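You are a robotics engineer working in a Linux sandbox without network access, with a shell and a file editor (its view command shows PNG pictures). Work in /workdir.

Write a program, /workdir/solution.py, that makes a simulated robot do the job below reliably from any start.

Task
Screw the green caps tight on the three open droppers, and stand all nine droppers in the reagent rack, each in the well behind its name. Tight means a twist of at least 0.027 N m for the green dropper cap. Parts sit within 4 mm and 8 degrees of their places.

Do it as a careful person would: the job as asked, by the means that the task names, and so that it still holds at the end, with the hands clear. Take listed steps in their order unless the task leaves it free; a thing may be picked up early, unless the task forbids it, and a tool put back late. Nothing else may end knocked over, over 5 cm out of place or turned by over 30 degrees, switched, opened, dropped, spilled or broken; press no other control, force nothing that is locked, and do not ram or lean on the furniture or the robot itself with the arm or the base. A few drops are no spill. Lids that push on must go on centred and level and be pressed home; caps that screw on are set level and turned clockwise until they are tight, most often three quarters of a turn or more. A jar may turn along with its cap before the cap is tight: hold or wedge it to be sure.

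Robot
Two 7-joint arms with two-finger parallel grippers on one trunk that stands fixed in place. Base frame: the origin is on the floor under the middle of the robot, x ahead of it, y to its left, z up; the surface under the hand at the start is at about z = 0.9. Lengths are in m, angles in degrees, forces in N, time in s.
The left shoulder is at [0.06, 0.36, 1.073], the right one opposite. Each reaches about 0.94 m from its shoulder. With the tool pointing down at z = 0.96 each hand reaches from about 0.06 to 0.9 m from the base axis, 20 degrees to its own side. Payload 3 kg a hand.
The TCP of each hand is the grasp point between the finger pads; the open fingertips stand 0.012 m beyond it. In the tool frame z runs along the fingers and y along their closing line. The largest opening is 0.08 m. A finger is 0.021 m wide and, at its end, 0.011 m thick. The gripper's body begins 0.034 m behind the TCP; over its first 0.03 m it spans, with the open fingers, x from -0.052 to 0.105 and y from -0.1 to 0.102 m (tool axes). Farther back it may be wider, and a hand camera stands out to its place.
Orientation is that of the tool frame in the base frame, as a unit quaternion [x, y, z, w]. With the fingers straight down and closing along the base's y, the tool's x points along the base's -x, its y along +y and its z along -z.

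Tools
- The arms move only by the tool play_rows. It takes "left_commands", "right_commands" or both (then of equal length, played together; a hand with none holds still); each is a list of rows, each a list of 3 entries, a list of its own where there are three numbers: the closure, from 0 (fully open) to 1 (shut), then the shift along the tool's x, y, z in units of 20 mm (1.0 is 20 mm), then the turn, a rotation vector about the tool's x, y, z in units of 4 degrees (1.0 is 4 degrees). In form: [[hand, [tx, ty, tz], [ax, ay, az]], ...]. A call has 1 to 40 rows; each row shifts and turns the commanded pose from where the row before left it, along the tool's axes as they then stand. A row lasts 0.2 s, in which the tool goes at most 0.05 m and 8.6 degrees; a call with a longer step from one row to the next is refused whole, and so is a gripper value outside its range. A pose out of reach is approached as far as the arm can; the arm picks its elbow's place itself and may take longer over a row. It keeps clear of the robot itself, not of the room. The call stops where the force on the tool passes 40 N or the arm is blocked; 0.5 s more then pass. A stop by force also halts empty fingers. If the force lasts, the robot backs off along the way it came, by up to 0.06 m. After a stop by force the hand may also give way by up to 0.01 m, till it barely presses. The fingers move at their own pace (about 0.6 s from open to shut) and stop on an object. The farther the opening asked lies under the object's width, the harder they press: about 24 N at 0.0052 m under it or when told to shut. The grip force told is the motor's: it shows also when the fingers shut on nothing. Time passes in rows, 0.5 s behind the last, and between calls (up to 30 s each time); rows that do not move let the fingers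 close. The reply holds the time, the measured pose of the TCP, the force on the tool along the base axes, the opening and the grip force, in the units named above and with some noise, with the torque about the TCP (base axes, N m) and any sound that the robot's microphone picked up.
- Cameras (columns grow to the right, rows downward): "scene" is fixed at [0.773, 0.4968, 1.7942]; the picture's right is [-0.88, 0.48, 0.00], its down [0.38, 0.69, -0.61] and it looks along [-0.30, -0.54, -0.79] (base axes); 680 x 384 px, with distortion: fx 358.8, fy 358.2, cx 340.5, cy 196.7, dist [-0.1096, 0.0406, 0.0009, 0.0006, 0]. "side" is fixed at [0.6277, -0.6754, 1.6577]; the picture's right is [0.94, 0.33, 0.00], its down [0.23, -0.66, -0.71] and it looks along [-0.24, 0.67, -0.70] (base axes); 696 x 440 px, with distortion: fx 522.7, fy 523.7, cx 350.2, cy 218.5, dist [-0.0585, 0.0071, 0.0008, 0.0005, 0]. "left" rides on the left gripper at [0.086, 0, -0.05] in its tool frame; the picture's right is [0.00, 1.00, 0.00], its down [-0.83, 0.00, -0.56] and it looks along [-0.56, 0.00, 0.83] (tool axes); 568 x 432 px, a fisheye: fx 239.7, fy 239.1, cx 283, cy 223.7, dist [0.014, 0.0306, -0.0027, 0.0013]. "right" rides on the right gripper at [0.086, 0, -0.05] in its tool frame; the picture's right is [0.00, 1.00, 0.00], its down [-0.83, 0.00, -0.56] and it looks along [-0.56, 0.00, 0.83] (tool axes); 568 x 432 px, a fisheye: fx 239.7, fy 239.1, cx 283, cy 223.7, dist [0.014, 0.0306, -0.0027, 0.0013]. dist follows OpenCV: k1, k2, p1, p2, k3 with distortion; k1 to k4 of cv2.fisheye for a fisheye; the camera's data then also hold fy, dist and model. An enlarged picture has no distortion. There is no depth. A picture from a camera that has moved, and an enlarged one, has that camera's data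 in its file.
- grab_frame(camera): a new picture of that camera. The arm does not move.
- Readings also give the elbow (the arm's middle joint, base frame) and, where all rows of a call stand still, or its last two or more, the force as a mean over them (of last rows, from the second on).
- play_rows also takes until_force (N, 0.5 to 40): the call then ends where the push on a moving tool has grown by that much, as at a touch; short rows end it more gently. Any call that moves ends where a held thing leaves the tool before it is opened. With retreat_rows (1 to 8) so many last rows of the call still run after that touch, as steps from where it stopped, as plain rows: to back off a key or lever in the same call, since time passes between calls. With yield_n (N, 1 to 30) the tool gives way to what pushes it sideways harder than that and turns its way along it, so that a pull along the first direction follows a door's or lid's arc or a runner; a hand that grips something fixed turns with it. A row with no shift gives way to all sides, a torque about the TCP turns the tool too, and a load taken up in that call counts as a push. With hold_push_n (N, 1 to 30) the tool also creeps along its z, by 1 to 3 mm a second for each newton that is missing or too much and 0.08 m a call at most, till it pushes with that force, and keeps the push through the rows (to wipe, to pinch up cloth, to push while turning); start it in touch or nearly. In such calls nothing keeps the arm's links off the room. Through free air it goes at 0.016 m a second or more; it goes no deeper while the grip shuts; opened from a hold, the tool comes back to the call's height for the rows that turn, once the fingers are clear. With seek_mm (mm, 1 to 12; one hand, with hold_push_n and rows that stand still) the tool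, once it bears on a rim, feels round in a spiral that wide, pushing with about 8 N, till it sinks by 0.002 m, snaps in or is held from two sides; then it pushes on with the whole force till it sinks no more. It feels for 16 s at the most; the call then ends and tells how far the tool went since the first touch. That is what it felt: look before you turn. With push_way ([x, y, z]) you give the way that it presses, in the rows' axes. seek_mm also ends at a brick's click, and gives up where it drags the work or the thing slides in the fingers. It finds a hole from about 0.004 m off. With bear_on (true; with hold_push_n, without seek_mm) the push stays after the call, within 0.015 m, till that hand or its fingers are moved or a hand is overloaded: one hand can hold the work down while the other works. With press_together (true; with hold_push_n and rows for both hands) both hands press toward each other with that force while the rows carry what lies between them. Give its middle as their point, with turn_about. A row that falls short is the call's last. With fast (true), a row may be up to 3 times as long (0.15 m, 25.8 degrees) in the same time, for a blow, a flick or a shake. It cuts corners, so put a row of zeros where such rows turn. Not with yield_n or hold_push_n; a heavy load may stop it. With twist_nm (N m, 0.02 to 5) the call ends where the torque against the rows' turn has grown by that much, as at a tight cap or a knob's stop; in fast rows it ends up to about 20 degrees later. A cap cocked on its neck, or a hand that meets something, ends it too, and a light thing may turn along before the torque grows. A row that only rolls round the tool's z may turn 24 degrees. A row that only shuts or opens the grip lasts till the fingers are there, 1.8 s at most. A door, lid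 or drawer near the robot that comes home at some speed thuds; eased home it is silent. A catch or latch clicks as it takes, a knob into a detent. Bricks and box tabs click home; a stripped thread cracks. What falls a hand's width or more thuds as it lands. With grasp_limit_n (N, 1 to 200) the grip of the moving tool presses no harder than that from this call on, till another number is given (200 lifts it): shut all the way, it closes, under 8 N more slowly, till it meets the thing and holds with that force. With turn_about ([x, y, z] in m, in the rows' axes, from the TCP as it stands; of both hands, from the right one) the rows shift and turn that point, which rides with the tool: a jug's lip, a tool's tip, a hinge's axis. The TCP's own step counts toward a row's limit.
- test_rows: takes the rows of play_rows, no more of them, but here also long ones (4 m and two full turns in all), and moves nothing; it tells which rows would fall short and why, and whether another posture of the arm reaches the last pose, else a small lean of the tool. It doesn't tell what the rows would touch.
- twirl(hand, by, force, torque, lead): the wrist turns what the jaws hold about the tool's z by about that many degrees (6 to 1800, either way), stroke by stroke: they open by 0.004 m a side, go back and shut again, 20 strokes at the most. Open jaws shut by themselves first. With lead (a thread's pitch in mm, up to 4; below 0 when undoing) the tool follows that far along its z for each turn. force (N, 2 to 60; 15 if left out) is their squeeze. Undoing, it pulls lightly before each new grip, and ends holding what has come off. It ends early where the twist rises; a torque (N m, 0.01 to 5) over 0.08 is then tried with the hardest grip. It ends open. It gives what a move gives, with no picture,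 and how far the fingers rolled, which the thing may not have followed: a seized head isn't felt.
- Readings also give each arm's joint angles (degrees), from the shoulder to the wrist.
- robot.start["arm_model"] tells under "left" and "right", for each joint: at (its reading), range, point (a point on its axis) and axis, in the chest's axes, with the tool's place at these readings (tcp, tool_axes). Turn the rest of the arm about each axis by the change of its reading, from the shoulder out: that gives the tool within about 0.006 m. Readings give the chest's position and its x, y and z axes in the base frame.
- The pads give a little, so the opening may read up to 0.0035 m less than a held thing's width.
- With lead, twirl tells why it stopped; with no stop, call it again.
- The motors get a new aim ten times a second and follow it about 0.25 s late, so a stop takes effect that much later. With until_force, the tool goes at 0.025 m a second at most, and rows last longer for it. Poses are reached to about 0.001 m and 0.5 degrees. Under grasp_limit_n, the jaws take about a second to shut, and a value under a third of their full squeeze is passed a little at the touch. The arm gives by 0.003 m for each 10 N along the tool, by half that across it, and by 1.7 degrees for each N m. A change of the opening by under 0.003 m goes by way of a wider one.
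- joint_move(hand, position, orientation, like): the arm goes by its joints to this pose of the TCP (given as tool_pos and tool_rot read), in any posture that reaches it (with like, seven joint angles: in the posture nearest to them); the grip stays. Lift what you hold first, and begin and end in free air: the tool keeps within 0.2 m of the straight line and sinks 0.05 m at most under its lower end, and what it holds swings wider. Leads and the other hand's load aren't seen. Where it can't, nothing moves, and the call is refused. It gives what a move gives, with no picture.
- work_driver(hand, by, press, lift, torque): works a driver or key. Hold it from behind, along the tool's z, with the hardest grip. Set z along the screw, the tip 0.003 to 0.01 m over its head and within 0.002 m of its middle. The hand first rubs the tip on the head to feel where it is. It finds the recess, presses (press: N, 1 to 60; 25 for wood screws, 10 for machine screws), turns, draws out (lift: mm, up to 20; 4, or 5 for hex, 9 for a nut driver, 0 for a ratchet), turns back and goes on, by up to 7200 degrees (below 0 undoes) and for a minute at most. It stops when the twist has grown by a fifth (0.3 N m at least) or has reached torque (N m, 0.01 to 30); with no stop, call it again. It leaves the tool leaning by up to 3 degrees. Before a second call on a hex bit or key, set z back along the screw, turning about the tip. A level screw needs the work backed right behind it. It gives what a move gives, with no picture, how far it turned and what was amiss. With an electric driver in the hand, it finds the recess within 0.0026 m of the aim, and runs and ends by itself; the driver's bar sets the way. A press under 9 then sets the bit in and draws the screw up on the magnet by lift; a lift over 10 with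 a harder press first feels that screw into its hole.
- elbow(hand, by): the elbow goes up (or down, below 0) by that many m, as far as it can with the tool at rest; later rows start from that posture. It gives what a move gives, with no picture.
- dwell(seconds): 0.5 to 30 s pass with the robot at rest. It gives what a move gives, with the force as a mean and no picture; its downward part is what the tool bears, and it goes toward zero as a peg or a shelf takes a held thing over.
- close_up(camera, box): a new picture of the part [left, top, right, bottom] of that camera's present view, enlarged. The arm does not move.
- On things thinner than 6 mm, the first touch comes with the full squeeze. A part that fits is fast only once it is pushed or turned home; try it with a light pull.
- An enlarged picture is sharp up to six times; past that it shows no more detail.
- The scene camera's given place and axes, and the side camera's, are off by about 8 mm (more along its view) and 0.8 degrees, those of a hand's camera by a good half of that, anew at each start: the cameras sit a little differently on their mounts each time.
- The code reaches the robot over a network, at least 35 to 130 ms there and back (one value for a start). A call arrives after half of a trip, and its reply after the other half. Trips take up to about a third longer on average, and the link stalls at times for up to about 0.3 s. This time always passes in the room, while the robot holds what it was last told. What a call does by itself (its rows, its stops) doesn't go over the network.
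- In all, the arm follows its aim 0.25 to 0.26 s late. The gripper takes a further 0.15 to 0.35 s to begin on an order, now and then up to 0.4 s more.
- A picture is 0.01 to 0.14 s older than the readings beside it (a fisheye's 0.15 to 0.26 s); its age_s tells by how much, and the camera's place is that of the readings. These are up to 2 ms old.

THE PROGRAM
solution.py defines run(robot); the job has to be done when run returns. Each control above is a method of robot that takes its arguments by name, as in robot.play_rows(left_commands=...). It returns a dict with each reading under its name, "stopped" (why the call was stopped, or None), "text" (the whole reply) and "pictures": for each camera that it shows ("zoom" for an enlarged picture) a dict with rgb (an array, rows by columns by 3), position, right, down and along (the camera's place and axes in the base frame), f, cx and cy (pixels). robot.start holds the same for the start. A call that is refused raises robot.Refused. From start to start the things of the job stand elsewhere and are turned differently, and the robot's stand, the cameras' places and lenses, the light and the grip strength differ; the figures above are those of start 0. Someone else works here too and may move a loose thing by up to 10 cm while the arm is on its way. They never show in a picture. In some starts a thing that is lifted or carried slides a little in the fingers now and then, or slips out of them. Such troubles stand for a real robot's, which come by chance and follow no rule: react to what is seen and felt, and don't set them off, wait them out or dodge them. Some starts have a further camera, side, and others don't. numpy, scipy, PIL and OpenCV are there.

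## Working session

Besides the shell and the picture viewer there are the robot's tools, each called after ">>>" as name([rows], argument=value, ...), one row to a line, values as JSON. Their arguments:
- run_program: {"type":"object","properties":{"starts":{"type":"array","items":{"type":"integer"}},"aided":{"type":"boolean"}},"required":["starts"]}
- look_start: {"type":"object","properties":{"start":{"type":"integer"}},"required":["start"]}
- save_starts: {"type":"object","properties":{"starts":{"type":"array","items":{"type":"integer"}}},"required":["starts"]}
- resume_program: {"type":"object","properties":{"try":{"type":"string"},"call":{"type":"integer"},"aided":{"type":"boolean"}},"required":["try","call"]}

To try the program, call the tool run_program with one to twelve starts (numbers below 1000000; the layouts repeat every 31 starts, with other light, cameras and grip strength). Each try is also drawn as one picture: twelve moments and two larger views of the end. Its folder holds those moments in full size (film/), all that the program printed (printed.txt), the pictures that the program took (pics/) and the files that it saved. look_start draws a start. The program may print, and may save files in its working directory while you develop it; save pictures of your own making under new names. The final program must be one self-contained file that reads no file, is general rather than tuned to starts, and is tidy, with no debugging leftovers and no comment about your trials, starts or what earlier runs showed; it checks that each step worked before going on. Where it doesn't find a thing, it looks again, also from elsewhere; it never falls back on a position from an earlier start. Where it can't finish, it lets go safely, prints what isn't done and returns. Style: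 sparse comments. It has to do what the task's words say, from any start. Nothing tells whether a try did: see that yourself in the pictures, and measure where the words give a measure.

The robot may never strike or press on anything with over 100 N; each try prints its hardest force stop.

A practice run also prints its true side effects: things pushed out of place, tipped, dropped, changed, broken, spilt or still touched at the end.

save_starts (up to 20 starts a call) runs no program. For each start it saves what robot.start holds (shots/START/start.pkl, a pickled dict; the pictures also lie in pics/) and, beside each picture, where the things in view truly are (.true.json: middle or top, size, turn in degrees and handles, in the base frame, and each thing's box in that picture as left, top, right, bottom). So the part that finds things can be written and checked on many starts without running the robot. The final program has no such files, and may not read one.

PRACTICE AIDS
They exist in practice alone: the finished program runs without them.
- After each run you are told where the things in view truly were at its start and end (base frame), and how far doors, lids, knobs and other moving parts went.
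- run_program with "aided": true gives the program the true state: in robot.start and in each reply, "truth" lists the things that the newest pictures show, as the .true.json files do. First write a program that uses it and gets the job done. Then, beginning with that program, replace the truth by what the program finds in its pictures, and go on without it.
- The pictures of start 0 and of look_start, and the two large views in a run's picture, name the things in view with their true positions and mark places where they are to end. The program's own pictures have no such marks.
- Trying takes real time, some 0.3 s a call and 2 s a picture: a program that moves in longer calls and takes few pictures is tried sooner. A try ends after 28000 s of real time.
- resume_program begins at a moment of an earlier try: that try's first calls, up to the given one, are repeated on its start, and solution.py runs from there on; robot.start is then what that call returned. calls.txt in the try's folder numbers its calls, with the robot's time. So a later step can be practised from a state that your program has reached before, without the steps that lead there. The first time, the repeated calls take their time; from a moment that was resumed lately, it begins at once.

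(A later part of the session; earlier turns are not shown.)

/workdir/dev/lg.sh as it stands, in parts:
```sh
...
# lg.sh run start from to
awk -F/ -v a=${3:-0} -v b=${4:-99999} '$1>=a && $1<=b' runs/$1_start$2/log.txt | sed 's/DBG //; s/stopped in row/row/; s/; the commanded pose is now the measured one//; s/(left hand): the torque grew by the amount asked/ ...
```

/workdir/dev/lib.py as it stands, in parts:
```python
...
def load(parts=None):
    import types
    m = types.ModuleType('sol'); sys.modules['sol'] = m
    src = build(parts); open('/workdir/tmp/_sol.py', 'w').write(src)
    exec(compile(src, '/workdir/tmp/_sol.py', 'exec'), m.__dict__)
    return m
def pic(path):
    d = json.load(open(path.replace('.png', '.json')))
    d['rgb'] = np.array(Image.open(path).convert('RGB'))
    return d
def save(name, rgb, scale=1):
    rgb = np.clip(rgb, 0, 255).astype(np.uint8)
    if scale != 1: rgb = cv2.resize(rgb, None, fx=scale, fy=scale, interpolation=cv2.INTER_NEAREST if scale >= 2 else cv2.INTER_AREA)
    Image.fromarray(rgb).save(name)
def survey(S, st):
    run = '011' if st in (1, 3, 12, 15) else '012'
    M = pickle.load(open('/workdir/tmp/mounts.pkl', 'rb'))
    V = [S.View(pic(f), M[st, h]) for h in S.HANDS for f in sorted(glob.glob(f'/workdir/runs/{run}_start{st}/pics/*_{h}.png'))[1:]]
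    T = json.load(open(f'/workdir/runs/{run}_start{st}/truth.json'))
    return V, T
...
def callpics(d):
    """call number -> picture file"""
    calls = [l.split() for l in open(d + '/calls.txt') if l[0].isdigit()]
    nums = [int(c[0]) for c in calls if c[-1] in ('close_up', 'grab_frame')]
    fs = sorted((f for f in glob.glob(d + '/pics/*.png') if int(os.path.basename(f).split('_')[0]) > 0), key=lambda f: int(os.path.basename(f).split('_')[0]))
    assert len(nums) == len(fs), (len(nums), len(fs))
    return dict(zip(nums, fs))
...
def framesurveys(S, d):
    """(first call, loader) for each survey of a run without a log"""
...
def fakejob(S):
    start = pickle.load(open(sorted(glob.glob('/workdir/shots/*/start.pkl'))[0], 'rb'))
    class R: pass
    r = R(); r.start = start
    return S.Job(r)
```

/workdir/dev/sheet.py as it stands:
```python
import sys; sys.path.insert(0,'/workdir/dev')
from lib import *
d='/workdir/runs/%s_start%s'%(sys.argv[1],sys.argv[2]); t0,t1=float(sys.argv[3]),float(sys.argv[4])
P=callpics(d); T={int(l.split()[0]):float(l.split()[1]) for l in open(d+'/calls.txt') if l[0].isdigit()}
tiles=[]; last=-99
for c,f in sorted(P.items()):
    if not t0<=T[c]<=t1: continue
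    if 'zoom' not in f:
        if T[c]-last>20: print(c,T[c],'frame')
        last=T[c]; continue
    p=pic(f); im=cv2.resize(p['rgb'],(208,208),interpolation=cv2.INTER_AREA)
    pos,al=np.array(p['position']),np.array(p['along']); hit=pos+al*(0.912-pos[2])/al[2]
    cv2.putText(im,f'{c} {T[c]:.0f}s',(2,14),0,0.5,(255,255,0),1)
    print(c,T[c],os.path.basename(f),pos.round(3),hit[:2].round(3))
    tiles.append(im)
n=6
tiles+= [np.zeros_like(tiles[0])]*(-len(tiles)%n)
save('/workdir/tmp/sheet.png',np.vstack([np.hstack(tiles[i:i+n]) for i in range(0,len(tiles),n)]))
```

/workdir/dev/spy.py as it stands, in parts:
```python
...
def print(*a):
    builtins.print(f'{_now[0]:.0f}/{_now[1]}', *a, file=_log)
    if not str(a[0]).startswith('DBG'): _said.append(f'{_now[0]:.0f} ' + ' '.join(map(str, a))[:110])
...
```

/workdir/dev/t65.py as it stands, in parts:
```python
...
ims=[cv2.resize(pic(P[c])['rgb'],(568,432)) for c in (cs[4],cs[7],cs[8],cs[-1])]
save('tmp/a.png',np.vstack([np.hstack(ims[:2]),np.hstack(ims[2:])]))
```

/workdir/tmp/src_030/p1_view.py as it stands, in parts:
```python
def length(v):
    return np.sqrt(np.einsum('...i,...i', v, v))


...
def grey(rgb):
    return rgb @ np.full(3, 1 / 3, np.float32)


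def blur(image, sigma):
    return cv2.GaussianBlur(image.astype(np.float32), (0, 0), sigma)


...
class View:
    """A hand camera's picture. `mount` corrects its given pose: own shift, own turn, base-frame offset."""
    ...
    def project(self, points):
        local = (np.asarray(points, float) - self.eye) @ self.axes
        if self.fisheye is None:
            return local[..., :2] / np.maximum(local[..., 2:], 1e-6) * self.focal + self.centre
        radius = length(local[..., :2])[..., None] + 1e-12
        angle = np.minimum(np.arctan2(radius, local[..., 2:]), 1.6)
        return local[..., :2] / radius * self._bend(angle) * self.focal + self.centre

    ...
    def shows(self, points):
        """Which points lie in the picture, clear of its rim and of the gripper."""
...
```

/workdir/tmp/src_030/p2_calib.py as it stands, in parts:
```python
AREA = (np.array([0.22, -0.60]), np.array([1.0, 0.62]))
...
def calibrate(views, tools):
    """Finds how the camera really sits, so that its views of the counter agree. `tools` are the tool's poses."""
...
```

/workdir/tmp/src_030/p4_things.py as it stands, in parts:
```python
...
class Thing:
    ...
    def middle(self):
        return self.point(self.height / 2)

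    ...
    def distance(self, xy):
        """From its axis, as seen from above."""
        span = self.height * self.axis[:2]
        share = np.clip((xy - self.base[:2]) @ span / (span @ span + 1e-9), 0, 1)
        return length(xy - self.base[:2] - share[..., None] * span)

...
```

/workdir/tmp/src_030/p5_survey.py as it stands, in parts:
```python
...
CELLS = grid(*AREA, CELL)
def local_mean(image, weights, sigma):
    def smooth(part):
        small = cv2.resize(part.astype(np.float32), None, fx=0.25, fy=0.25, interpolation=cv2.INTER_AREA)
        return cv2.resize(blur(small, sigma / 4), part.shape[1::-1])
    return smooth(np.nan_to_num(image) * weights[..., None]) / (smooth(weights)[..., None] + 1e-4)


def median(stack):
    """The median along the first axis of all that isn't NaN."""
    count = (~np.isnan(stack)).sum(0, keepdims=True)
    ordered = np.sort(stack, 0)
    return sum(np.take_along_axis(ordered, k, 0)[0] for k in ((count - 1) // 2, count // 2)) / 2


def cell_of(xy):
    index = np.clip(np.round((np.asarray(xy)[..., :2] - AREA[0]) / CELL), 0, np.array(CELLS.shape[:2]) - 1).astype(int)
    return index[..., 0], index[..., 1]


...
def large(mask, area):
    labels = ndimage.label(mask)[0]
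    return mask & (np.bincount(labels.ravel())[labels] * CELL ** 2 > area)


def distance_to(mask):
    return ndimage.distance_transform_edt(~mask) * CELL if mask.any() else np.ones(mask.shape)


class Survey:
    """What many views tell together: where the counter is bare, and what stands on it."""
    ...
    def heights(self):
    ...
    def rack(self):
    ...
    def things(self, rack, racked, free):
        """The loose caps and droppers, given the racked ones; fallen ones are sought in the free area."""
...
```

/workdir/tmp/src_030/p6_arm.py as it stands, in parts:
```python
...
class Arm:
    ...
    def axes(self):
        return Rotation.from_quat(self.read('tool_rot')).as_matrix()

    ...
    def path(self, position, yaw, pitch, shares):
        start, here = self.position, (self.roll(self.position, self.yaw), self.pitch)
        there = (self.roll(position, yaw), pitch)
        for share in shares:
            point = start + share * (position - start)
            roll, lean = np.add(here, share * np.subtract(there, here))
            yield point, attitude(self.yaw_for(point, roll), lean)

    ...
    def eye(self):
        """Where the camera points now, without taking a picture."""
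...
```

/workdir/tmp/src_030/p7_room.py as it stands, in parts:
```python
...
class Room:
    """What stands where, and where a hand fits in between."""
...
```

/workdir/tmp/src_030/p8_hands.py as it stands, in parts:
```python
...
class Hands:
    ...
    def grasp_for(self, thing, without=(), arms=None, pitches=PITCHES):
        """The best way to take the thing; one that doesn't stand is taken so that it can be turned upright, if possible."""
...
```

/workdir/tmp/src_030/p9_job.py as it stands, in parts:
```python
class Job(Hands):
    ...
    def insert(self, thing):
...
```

```bash
cd /workdir; export MALLOC_TRIM_THRESHOLD_=2000000000 MALLOC_MMAP_THRESHOLD_=2000000000; cat dev/cache5.py; python3 dev/cache5.py 030 113 116 119; ls runs/030_start113/film; python3 dev/sheet.py 030 113 250 1400 | head -60
```

```text
import sys; sys.path.insert(0,'/workdir/dev')
from lib import *
import shutil
S=load()
run=sys.argv[1]
for st in sys.argv[2:]:
    d=f'/workdir/runs/{run}_start{st}'; P=callpics(d); M={}
    for h in S.HANDS:
        V=[S.View(pic(P[c])) for c in sorted(P)[:18] if P[c].endswith(f'_{h}.png')]
        C=np.array([[0,1,0],[-0.83,0,-0.56],[-0.56,0,0.83]]).T
        tools=[]
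        for v in V:
            A=S.Rotation.from_matrix(v.axes@np.linalg.inv(C)).as_matrix(); tools.append((v.eye-A@[0.086,0,-0.05],A))
        M[h]=S.calibrate(V,tools)
    pickle.dump(M,open(d+'/mount.pkl','wb'))
    o=f'/workdir/tmp/keep/{run}_{st}'; os.makedirs(o,exist_ok=True)
    for c,f in P.items():
        if 'zoom' in f:
            Image.open(f).convert('RGB').save(f'{o}/{c}.jpg',quality=96,subsampling=0); shutil.copy(f.replace('.png','.json'),f'{o}/{c}.json')
DBG calib 886 0.165 [-2.44  3.25 -3.28 -0.03 -0.16 -0.07]
DBG calib 1039 0.143 [  4.57   2.2  -17.77   0.26  -0.17  -0.04]
DBG calib 910 0.162 [-1.28  1.41 -4.96  0.29 -0.04 -0.08]
DBG calib 1004 0.132 [ 2.44 -3.62  3.55  0.01  0.21 -0.57]
DBG calib 800 0.146 [-0.92 -4.55  5.49 -0.17 -0.07 -0.22]
DBG calib 1025 0.132 [ 1.44 -2.64  0.06 -0.33 -0.18 -0.21]
00_0s.png
01_84s.png
02_144s.png
03_235s.png
04_371s.png
05_582s.png
06_948s.png
07_1228s.png
08_1559s.png
09_1927s.png
10_2372s.png
11_2777s.png
116 251.8 141_zoom.png [0.303 0.124 1.031] [0.373 0.163]
126 273.6 152_zoom.png [0.654 0.156 1.019] [0.743 0.001]
134 289.7 161_zoom.png [0.354 0.252 1.086] [0.384 0.138]
136 293.3 163_zoom.png [0.294 0.147 1.083] [0.406 0.174]
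138 296.4 166_zoom.png [0.29  0.121 1.042] [0.478 0.227]
151 316.5 180_zoom.png [0.347 0.089 1.069] [0.384 0.189]
164 353.1 195_zoom.png [0.345 0.089 1.066] [0.383 0.187]
174 371.4 206_zoom.png [0.291 0.165 1.066] [0.396 0.171]
177 378.3 209_zoom.png [0.572 0.195 1.064] [0.668 0.234]
186 396.9 219_zoom.png [0.396 0.144 1.031] [0.418 0.066]
195 421.4 229_zoom.png [0.678 0.039 1.067] [ 0.717 -0.057]
205 440.8 240_zoom.png [0.395 0.296 1.05 ] [0.452 0.221]
216 465.8 252_zoom.png [ 0.71  -0.076  1.084] [0.843 0.098]
226 488.4 frame
258 553.6 297_zoom.png [0.804 0.028 1.101] [0.794 0.018]
267 572.9 frame
299 636.8 340_zoom.png [0.806 0.025 1.099] [0.794 0.016]
311 659.9 frame
343 722.0 386_zoom.png [ 0.696 -0.071  1.022] [0.826 0.058]
353 742.7 frame
385 810.7 430_zoom.png [0.806 0.027 1.102] [0.795 0.019]
394 830.8 frame
426 899.1 473_zoom.png [ 0.71  -0.072  1.043] [0.788 0.029]
435 918.2 frame
467 986.7 515_zoom.png [ 0.699 -0.07   1.016] [0.823 0.054]
477 1007.5 frame
509 1072.1 559_zoom.png [ 0.695 -0.073  1.073] [0.885 0.117]
517 1091.9 frame
549 1154.5 600_zoom.png [ 0.7   -0.068  1.017] [0.825 0.059]
559 1175.0 frame
591 1230.9 643_zoom.png [0.803 0.027 1.1  ] [0.792 0.018]
600 1250.8 frame
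632 1308.1 685_zoom.png [ 0.693 -0.073  1.017] [0.818 0.051]
642 1328.7 frame
674 1397.3 728_zoom.png [ 0.7   -0.07   1.014] [0.821 0.052]
```

View /workdir/runs/030_start113/film.png

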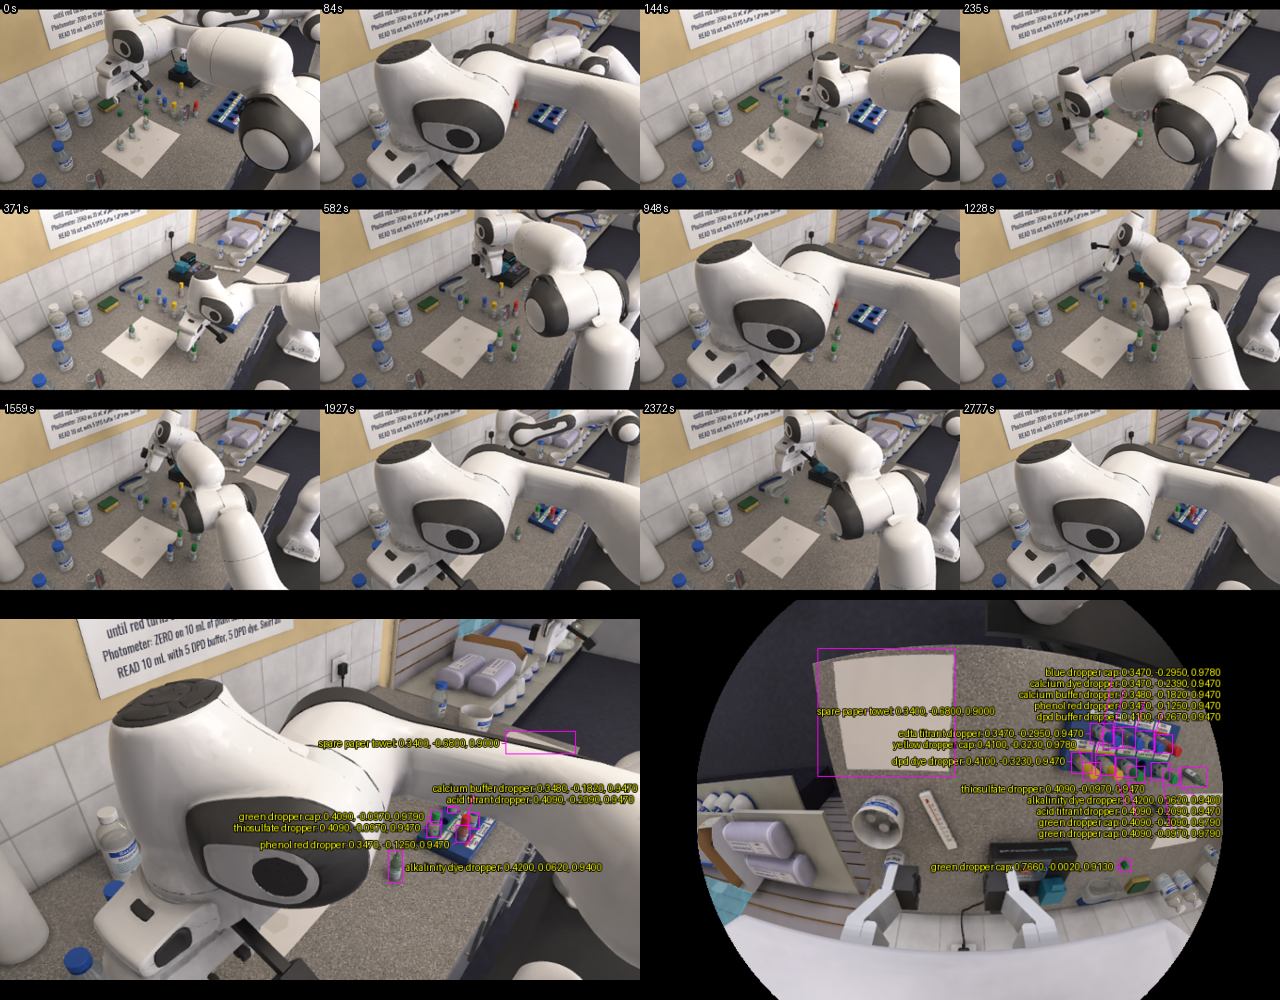

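```bash
cd /workdir; export MALLOC_TRIM_THRESHOLD_=2000000000 MALLOC_MMAP_THRESHOLD_=2000000000; cat > dev/t67.py <<'E'
import sys; sys.path.insert(0,'/workdir/dev')
from lib import *
S=load(); P=print; S.print=lambda *a:None
d='/workdir/runs/030_start113'
job=fakejob(S); rooms=[]; ims=[]
for k,(c,f) in enumerate(framesurveys(S,d)[:5]):
    sv=S.Survey(f()); job.look_around=lambda v:sv; job.survey(); room=job.room
    rooms.append((c,room))
    t=next(t for t in job.things if t.kind=='cap' and abs(t.middle[1])<0.02)
    p=job.grasp_for(t)
    P(k,c,[str(t).replace(' dropper at','') for t in job.things if S.length(t.middle[:2]-[0.766,0])<0.15],p and (p.arm.hand,*np.round(p[1:],3)),flush=True)
    h=room.heights([])
    im=np.repeat(((h-0.9)/0.15*255).clip(0,255)[...,None],3,-1)
    im[t.distance(S.CELLS)<0.011]=(255,0,0)
    plan=np.exp(sv.plan)*110
    if k in (1,2): ims.append(np.hstack([x[::-1,::-1][:200,210:410] for x in (im,plan)]))
pickle.dump(rooms,open('tmp/rooms030_113.pkl','wb'))
save('tmp/a.png',np.vstack(ims),2)
E
python3 dev/t67.py; sed -n 214,226p runs/030_start113/calls.txt;  sed -n 256,267p runs/030_start113/calls.txt
```

```text
0 3 ['blue capped (0.755, 0.056)', 'blue capped (0.711, -0.040)', 'blue capped (0.646, -0.001)', 'green cap at (0.704, 0.072)', 'green cap at (0.766, -0.003)'] None
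1 226 ['blue capped (0.755, 0.057)', 'blue capped (0.646, -0.001)', 'green cap at (0.766, -0.002)'] ('right', np.float64(45.0), np.float64(25.0), np.float64(0.018), np.float64(0.0), np.float64(-0.01))
2 267 ['blue capped (0.755, 0.056)', 'blue capped (0.645, -0.001)', 'green cap at (0.765, -0.002)'] ('left', np.float64(-150.0), np.float64(-40.0), np.float64(0.018), np.float64(0.0), np.float64(-0.032))
3 311 ['blue capped (0.755, 0.056)', 'blue capped (0.645, -0.000)', 'green cap at (0.765, -0.003)'] ('right', np.float64(52.5), np.float64(18.0), np.float64(0.018), np.float64(0.0), np.float64(-0.009))
4 353 ['blue capped (0.755, 0.056)', 'blue capped (0.645, -0.001)', 'green cap at (0.765, -0.002)'] ('left', np.float64(-142.5), np.float64(-30.0), np.float64(0.018), np.float64(0.0), np.float64(-0.031))
214 464.3 s play_rows
215 465.6 s play_rows
216 465.8 s close_up
217 467.1 s play_rows
218 472.9 s play_rows
219 474.1 s play_rows
220 475.2 s play_rows
221 476.0 s play_rows
222 478.7 s play_rows
223 480.8 s play_rows
224 484.6 s play_rows
225 488.2 s play_rows
226 488.4 s grab_frame
256 552.6 s play_rows
257 553.5 s play_rows
258 553.6 s close_up
259 557.5 s play_rows
260 558.7 s play_rows
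261 560.2 s play_rows
262 561.0 s play_rows
263 563.3 s play_rows
264 565.2 s play_rows
265 569.3 s play_rows
266 572.7 s play_rows
267 572.9 s grab_frame
```

View /workdir/tmp/a.png

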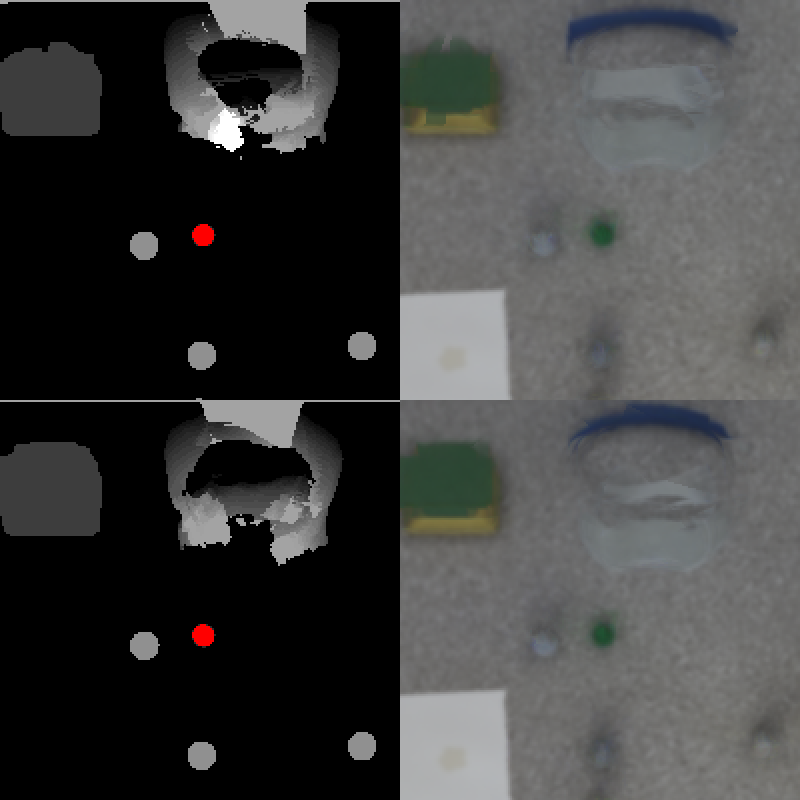

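```bash
cd /workdir; export MALLOC_TRIM_THRESHOLD_=2000000000 MALLOC_MMAP_THRESHOLD_=2000000000; python3 - <<'E'
import json,glob,collections
seen={}
for f in sorted(glob.glob('runs/029_start11[02]/truth.json')):
    for c,t,th in json.load(open(f)):
        for q in th:
            if any(w in q['name'] for w in ('goggle','glasses','sponge','comparator','vial')): seen[f,q['name'],round(q['centre'][1],1)]=q
for k,q in seen.items(): print(k[0][5:17],{a:b for a,b in q.items() if a not in('box','camera')})
E
cat > dev/t68.py <<'E'
import sys; sys.path.insert(0,'/workdir/dev')
from lib import *
S=load(); P=print; S.print=lambda *a:None
d='/workdir/runs/030_start113'
V=framesurveys(S,d)[1][1]()
pt=np.array([0.87,-0.05,0.92]); ims=[]
for v in sorted(V,key=lambda v:S.length(v.eye-pt))[:10]:
    if not v.shows(pt): continue
    u=v.project(pt).astype(int); im=cv2.copyMakeBorder(v.rgb,100,100,100,100,0)[u[1]:u[1]+200,u[0]:u[0]+200]
    im=cv2.resize(im,None,fx=2,fy=2,interpolation=cv2.INTER_CUBIC)
    for x in (0.83,0.85,0.87):
        for y in (-0.1,-0.05,0):
            for z,c in ((0.9,(255,0,0)),(0.95,(255,255,0))):
                q=(v.project([x,y,z])-u+100)*2+0.5; cv2.circle(im,tuple(q.astype(int)),2,c,-1)
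    cv2.putText(im,str(v.eye.round(2)),(2,14),0,0.5,(255,255,0),1); ims.append(im)
save('tmp/a.png',np.vstack([np.hstack(ims[:3]),np.hstack(ims[3:6])]))
E
python3 dev/t68.py
```

```text
029_start110 {'name': 'photometer vial', 'centre': [0.53, -0.39, 0.936], 'size': [0.025, 0.025, 0.072], 'yaw': -90.0, 'tilt': 0, 'foot_top_z': [0.9, 0.972]}
029_start110 {'name': 'photometer vial', 'centre': [0.54, -0.32, 0.936], 'size': [0.025, 0.025, 0.072], 'yaw': -90.0, 'tilt': 0, 'foot_top_z': [0.9, 0.972]}
029_start110 {'name': 'chlorine comparator', 'centre': [0.529, -0.096, 0.947], 'size': [0.068, 0.038, 0.094], 'yaw': -97.0, 'tilt': 0, 'foot_top_z': [0.9, 0.994]}
029_start110 {'name': 'pH comparator', 'centre': [0.572, 0.394, 0.947], 'size': [0.068, 0.038, 0.094], 'yaw': -82.0, 'tilt': 0, 'foot_top_z': [0.9, 0.994]}
029_start110 {'name': 'sponge', 'centre': [0.9, 0.05, 0.916], 'corners': [[0.93, 0.005, 0.903], [0.93, 0.095, 0.903], [0.87, 0.095, 0.903], [0.87, 0.005, 0.929]], 'top_z': 0.932}
029_start112 {'name': 'photometer vial', 'centre': [0.59, -0.22, 0.936], 'size': [0.025, 0.025, 0.072], 'yaw': -90.0, 'tilt': 0, 'foot_top_z': [0.9, 0.972]}
029_start112 {'name': 'photometer vial', 'centre': [0.58, -0.29, 0.936], 'size': [0.025, 0.025, 0.072], 'yaw': -90.0, 'tilt': 0, 'foot_top_z': [0.9, 0.972]}
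029_start112 {'name': 'chlorine comparator', 'centre': [0.578, 0.004, 0.947], 'size': [0.068, 0.038, 0.094], 'yaw': -96.0, 'tilt': 0, 'foot_top_z': [0.9, 0.994]}
029_start112 {'name': 'pH comparator', 'centre': [0.622, 0.494, 0.947], 'size': [0.068, 0.038, 0.094], 'yaw': -82.0, 'tilt': 0, 'foot_top_z': [0.9, 0.994]}
029_start112 {'name': 'sponge', 'centre': [0.95, 0.15, 0.916], 'corners': [[0.98, 0.105, 0.903], [0.98, 0.195, 0.903], [0.92, 0.195, 0.903], [0.92, 0.105, 0.929]], 'top_z': 0.932}
029_start112 {'name': 'safety goggles', 'centre': [0.95, -0.05, 0.937], 'size': [0.164, 0.159, 0.076], 'yaw': -90.0, 'tilt': 1, 'foot_top_z': [0.899, 0.976]}
```

View /workdir/tmp/a.png

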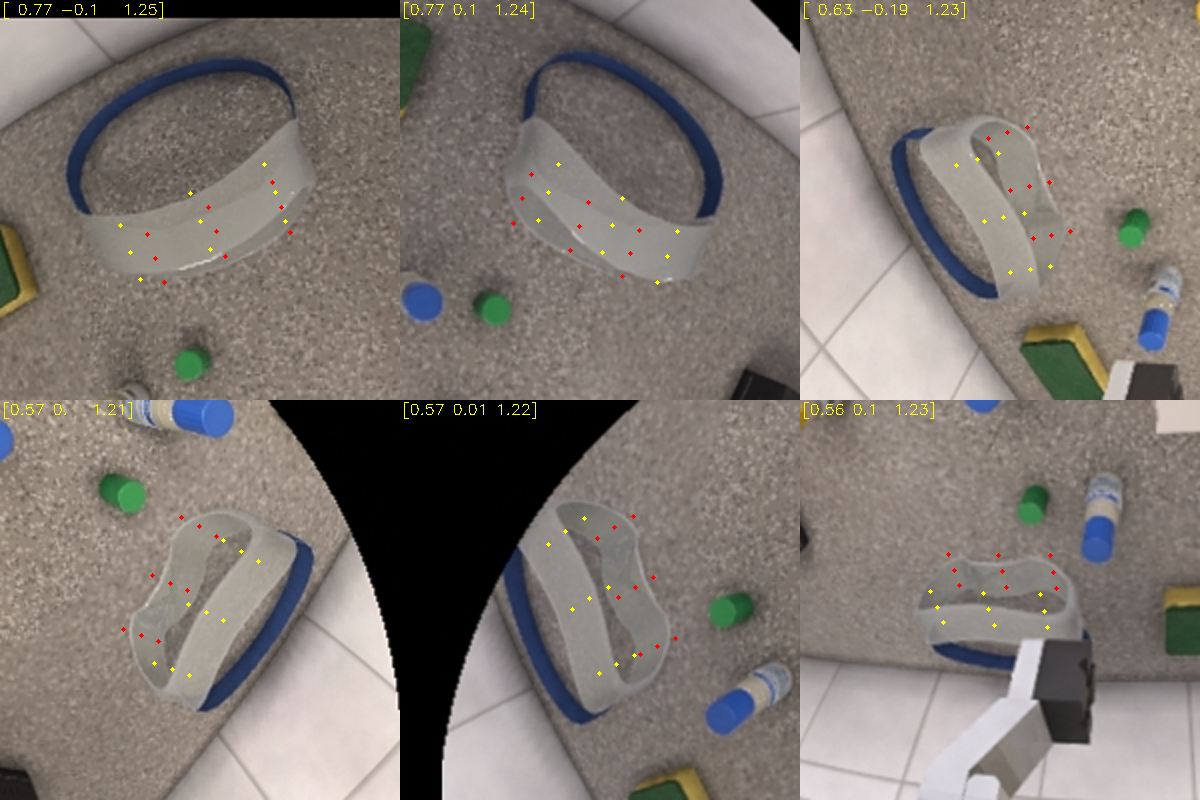

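```bash
cd /workdir; export MALLOC_TRIM_THRESHOLD_=2000000000 MALLOC_MMAP_THRESHOLD_=2000000000; for r in 012 014 025 028 029 030; do echo $r $(ls -d runs/${r}_*/pics 2>/dev/null | wc -l) $(ls runs/${r}_*/pics 2>/dev/null | wc -l); done; cat > dev/cache6.py <<'E'
import sys; sys.path.insert(0,'/workdir/dev')
from lib import *
S=load(); P=print; S.print=lambda *a:None
os.makedirs('/workdir/tmp/first',exist_ok=True)
for d in sorted(glob.glob('/workdir/runs/0[23][0-9]_start*')):
    name=os.path.basename(d); out=f'/workdir/tmp/first/{name}.pkl'
    if os.path.exists(out) or len(glob.glob(d+'/pics/*.png'))<22: continue
    try: C=callpics(d)
    except AssertionError: continue
    cs=sorted(C)[:18]; pics={h:[pic(C[c]) for c in cs if C[c].endswith(f'_{h}.png')] for h in S.HANDS}
    if os.path.exists(d+'/mount.pkl'): M=pickle.load(open(d+'/mount.pkl','rb'))
    else:
        M={}
        for h in S.HANDS:
            V=[S.View(p) for p in pics[h]]; K=np.array([[0,1,0],[-0.83,0,-0.56],[-0.56,0,0.83]]).T; tools=[]
            for v in V:
                A=S.Rotation.from_matrix(v.axes@np.linalg.inv(K)).as_matrix(); tools.append((v.eye-A@[0.086,0,-0.05],A))
            M[h]=S.calibrate(V,tools)
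        pickle.dump(M,open(d+'/mount.pkl','wb'))
    pickle.dump([(p,M[h]) for h in S.HANDS for p in pics[h]],open(out,'wb')); P(name,end=' ',flush=True)
E
time python3 dev/cache6.py
```

```text
012 0 0
014 0 0
025 0 0
028 12 5259
029 6 2121
030 12 3785
028_start101 028_start102 028_start103 028_start104 028_start105 028_start106 028_start107 028_start108 028_start109 028_start110 028_start111 028_start112 029_start106 029_start107 029_start110 029_start112 029_start56 029_start58 030_start113 030_start114 030_start115 030_start116 030_start117 030_start118 030_start119 030_start120 030_start121 030_start122 030_start123 030_start124 
real	2m58.269s
user	3m8.470s
sys	0m1.258s
```

```bash
cd /workdir; export MALLOC_TRIM_THRESHOLD_=2000000000 MALLOC_MMAP_THRESHOLD_=2000000000; cat > dev/t69.py <<'E'
import sys; sys.path.insert(0,'/workdir/dev')
from lib import *
S=load(); P=print; S.print=lambda *a:None
out={}
for f in sorted(glob.glob('/workdir/tmp/first/*.pkl')):
    sv=S.Survey([S.View(p,M) for p,M in pickle.load(open(f,'rb'))]); rack=sv.rack(); th=sv.things(rack,[],np.zeros(S.CELLS.shape[:2],bool))
    room=S.Room(sv,rack,th)
    out[os.path.basename(f)[:-4]]=dict(plan=sv.plan.astype(np.float32),paper=sv.paper,ground=sv.ground,dark=sv.dark,broad=sv.broad,taken=sv.taken,room=room,count=sv.seen.sum(0))
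pickle.dump(out,open('/workdir/tmp/plans.pkl','wb'))
E
time python3 dev/t69.py; cat > dev/t70.py <<'E'
import sys; sys.path.insert(0,'/workdir/dev')
from lib import *
S=load(); D=pickle.load(open('/workdir/tmp/plans.pkl','rb')); ims=[]
for n,d in list(D.items())[18:30]:
    g=S.grey(d['plan']); e=S.blur(np.minimum(abs(g-S.blur(g,1.5)),0.03),3)
    ref=np.median(e[d['ground']&~d['paper']]); print(n,round(float(ref),4),end='; ')
    ims.append((e/ref*128)[::-1,::-1][::2,::2])
save('tmp/a.png',np.vstack([np.hstack(ims[i:i+4]) for i in range(0,12,4)]))
E
python3 dev/t70.py
```

```text
Still running in the background as job /tmp/bash_jobs.1000/aa34cfd002e1 (pid 3442).
```

View /workdir/tmp/a.png

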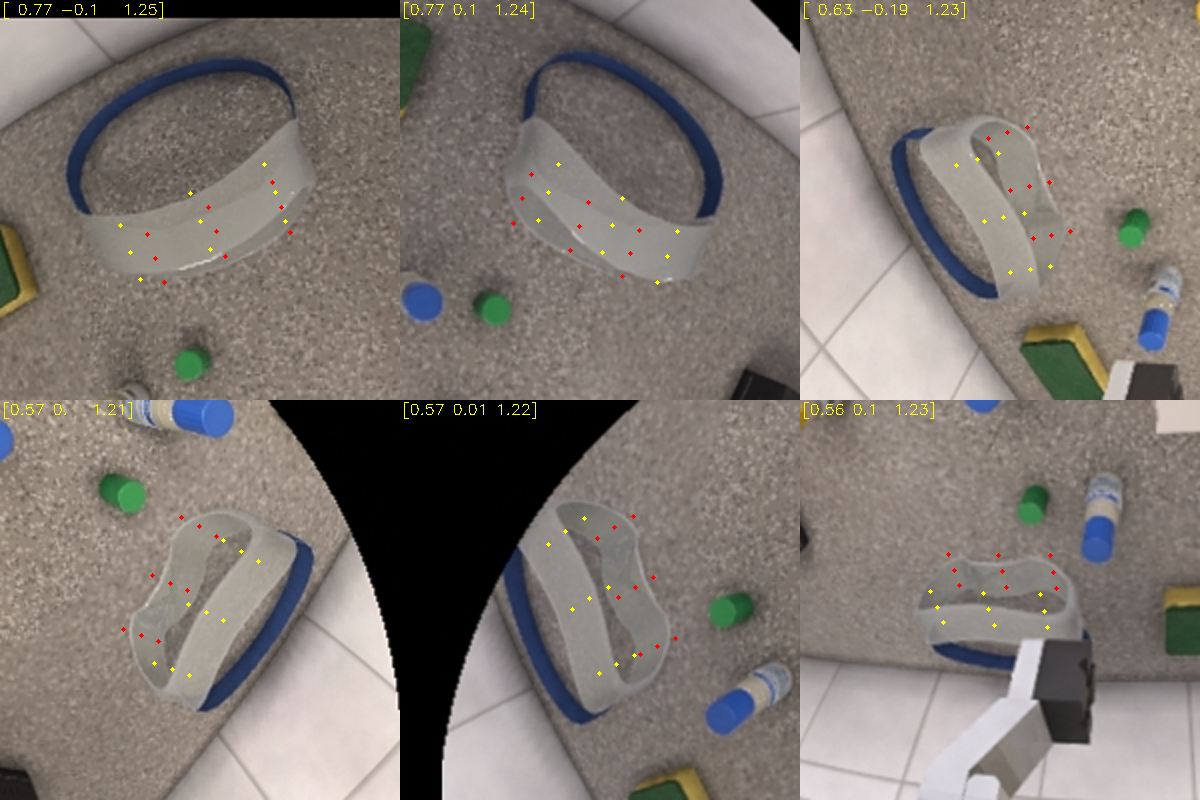

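```bash
cat /tmp/bash_jobs.1000/aa34cfd002e1/stdout
```

```text
030_start113 0.0116; 030_start114 0.0109; 030_start115 0.0097; 030_start116 0.0109; 030_start117 0.0105; 030_start118 0.0104; 030_start119 0.0108; 030_start120 0.0106; 030_start121 0.0124; 030_start122 0.0101; 030_start123 0.0108; 030_start124 0.011; 
```

View /workdir/tmp/a.png

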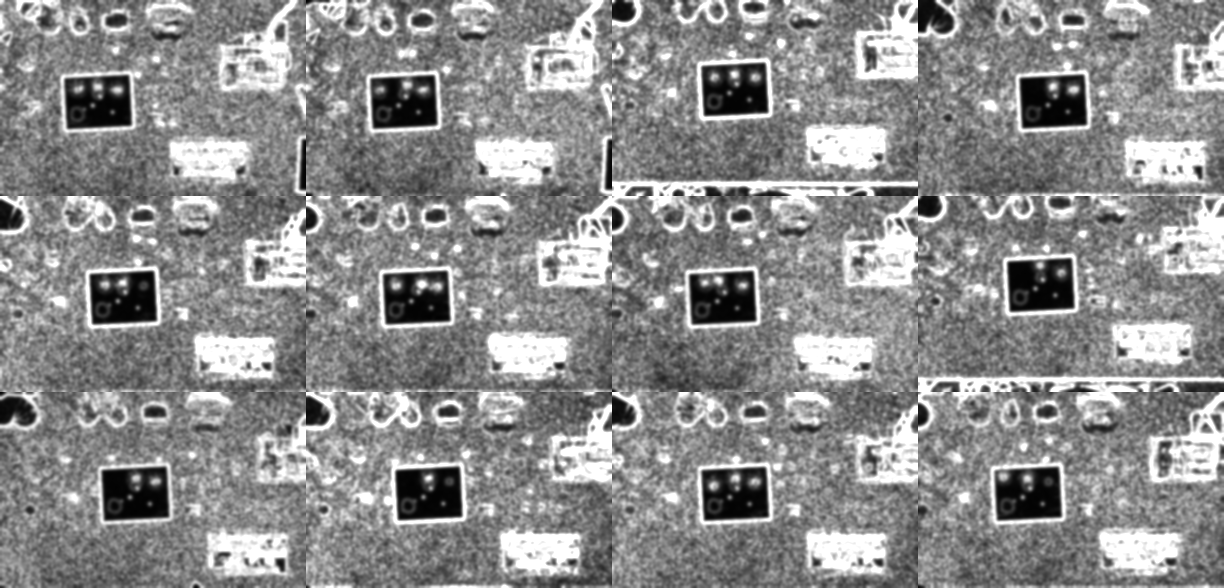

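```bash
cd /workdir; export MALLOC_TRIM_THRESHOLD_=2000000000 MALLOC_MMAP_THRESHOLD_=2000000000; cat > dev/t70.py <<'E'
import sys; sys.path.insert(0,'/workdir/dev')
from lib import *
S=load(); D=pickle.load(open('/workdir/tmp/plans.pkl','rb')); ims=[]
for n,d in list(D.items()):
    g=S.grey(d['plan']); e=S.blur(np.minimum(abs(g-S.blur(g,1.5)),0.016),2.5)
    room=d['room']; bare=d['ground']&~d['paper']
    ref=S.local_mean(e[...,None],bare,40)[...,0]
    smooth=S.large((e<0.7*ref)&(S.distance_to(d['paper'])>0.01),0.0005)
    h=room.heights([])
    im=np.repeat(((h-0.9)/0.15*255).clip(0,255)[...,None],3,-1)
    im[smooth&(h<=0.9)]=(0,200,0); im[smooth&(h>0.9)]=(0,110,0)
    c=room.rack.centre+[0.532,0.16]; i,j=S.cell_of(c)
    im=np.ascontiguousarray(im); cv2.rectangle(im,(int(j-41),int(i-40)),(int(j+41),int(i+40)),(255,0,0),1)
    lab,k=S.ndimage.label(smooth&(h<=0.9)); extra=[(np.round(S.AREA[0]+S.CELL*np.array(S.ndimage.center_of_mass(lab==q)),2).tolist(),int((lab==q).sum())) for q in range(1,k+1) if (lab==q).sum()>30]
    print(n[-3:],[(p,a) for p,a in extra if S.length(np.array(p)-c)>0.1 and abs(p[1])<0.5],end='; ')
    ims.append(cv2.copyMakeBorder(im,0,100,0,0,0)[i-60:i+30,j-60:j+60][::-1,::-1])
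save('tmp/a.png',np.vstack([np.hstack(ims[i:i+5]) for i in range(0,30,5)]),2)
E
python3 dev/t70.py
```

```text
Traceback (most recent call last):
  File "/workdir/dev/t70.py", line 7, in <module>
    ref=S.local_mean(e[...,None],bare,40)[...,0]
        ~~~~~~~~~~~~^^^^^^^^^^^^^^^^^^^^^
  File "/workdir/tmp/_sol.py", line 527, in local_mean
    return smooth(np.nan_to_num(image) * weights[..., None]) / (smooth(weights)[..., None] + 1e-4)
           ~~~~~~~~~~~~~~~~~~~~~~~~~~~~~~~~~~~~~~~~~~~~~~~~~~^~~~~~~~~~~~~~~~~~~~~~~~~~~~~~~~~~~~~
ValueError: operands could not be broadcast together with shapes (391,611) (391,611,1) 
```

View /workdir/tmp/a.png

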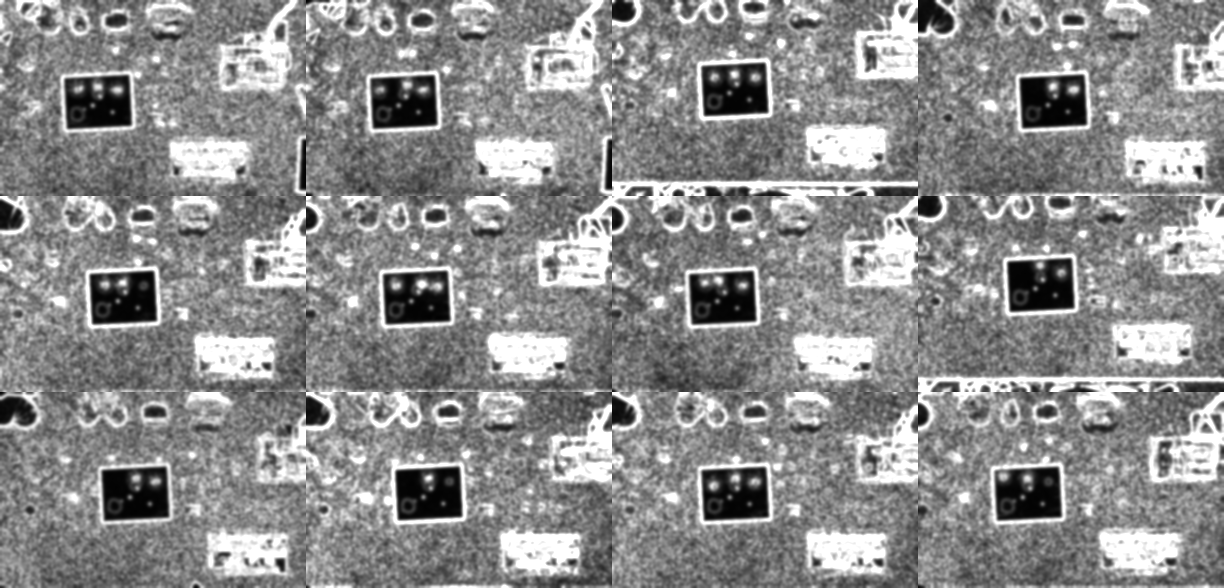

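```bash
cd /workdir; export MALLOC_TRIM_THRESHOLD_=2000000000 MALLOC_MMAP_THRESHOLD_=2000000000; sed -i 's/ref=S.local_mean(e\[...,None\],bare,40)\[...,0\]/ref=S.local_mean(np.dstack([e,e]),bare,40)[...,0]/' dev/t70.py; python3 dev/t70.py && echo done
```

```text
101 [([0.26, 0.13], 154), ([0.46, 0.41], 153), ([0.97, 0.39], 159)]; 102 [([0.3, 0.43], 144), ([0.9, 0.44], 136)]; 103 [([0.27, -0.38], 34), ([0.32, -0.29], 155), ([0.33, -0.03], 271)]; 104 [([0.25, 0.33], 133), ([0.26, 0.11], 199), ([0.27, 0.43], 171), ([0.32, -0.39], 191), ([0.32, -0.13], 153), ([0.98, 0.18], 124)]; 105 []; 106 []; 107 [([0.24, 0.34], 34), ([0.45, 0.45], 138)]; 108 [([0.32, -0.45], 200)]; 109 [([0.23, 0.36], 44)]; 110 [([0.28, 0.09], 145), ([0.32, -0.44], 164), ([0.32, -0.19], 128)]; 111 [([0.94, 0.49], 65), ([0.97, 0.37], 117)]; 112 [([0.24, 0.35], 138), ([0.3, 0.15], 144), ([0.31, -0.34], 195), ([0.32, 0.46], 132), ([0.55, 0.4], 150)]; 106 [([0.31, 0.16], 162)]; 107 [([0.24, 0.34], 46)]; 110 [([0.32, -0.19], 135), ([0.32, -0.44], 168)]; 112 [([0.3, 0.38], 182), ([0.32, -0.33], 144), ([0.32, 0.46], 132), ([0.54, 0.4], 177), ([0.71, 0.45], 152)]; t56 [([0.27, 0.11], 199), ([0.27, 0.42], 159), ([0.32, -0.39], 209), ([0.32, -0.14], 149)]; t58 [([0.23, 0.35], 82), ([0.31, 0.06], 172), ([0.37, -0.45], 130), ([0.99, 0.42], 98)]; 113 [([0.32, -0.34], 149), ([0.97, 0.44], 48)]; 114 [([0.25, 0.37], 149), ([0.26, 0.16], 129), ([0.32, -0.34], 167), ([0.32, -0.08], 197), ([0.83, 0.09], 130), ([0.98, 0.24], 196)]; 115 [([0.23, 0.34], 39), ([0.31, 0.06], 171), ([0.37, -0.45], 127), ([0.39, -0.05], 146)]; 116 [([0.26, 0.13], 161)]; 117 [([0.32, -0.45], 128)]; 118 [([0.32, -0.14], 129), ([0.32, -0.39], 204), ([0.93, 0.46], 134), ([0.95, -0.47], 127), ([0.98, 0.18], 122)]; 119 [([0.27, 0.42], 261), ([0.32, -0.39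], 195), ([0.32, -0.14], 133), ([0.4, 0.34], 137), ([0.98, 0.18], 133)]; 120 [([0.31, 0.06], 166), ([0.37, -0.44], 135), ([0.38, -0.19], 203)]; 121 [([0.35, -0.27], 180)]; 122 [([0.26, 0.42], 177), ([0.25, -0.31], 44), ([0.28, 0.07], 174), ([0.96, -0.49], 147), ([0.99, 0.13], 140)]; 123 [([0.32, -0.2], 151), ([0.32, -0.45], 153)]; 124 [([0.27, 0.43], 130), ([0.32, -0.39], 215)]; done
```

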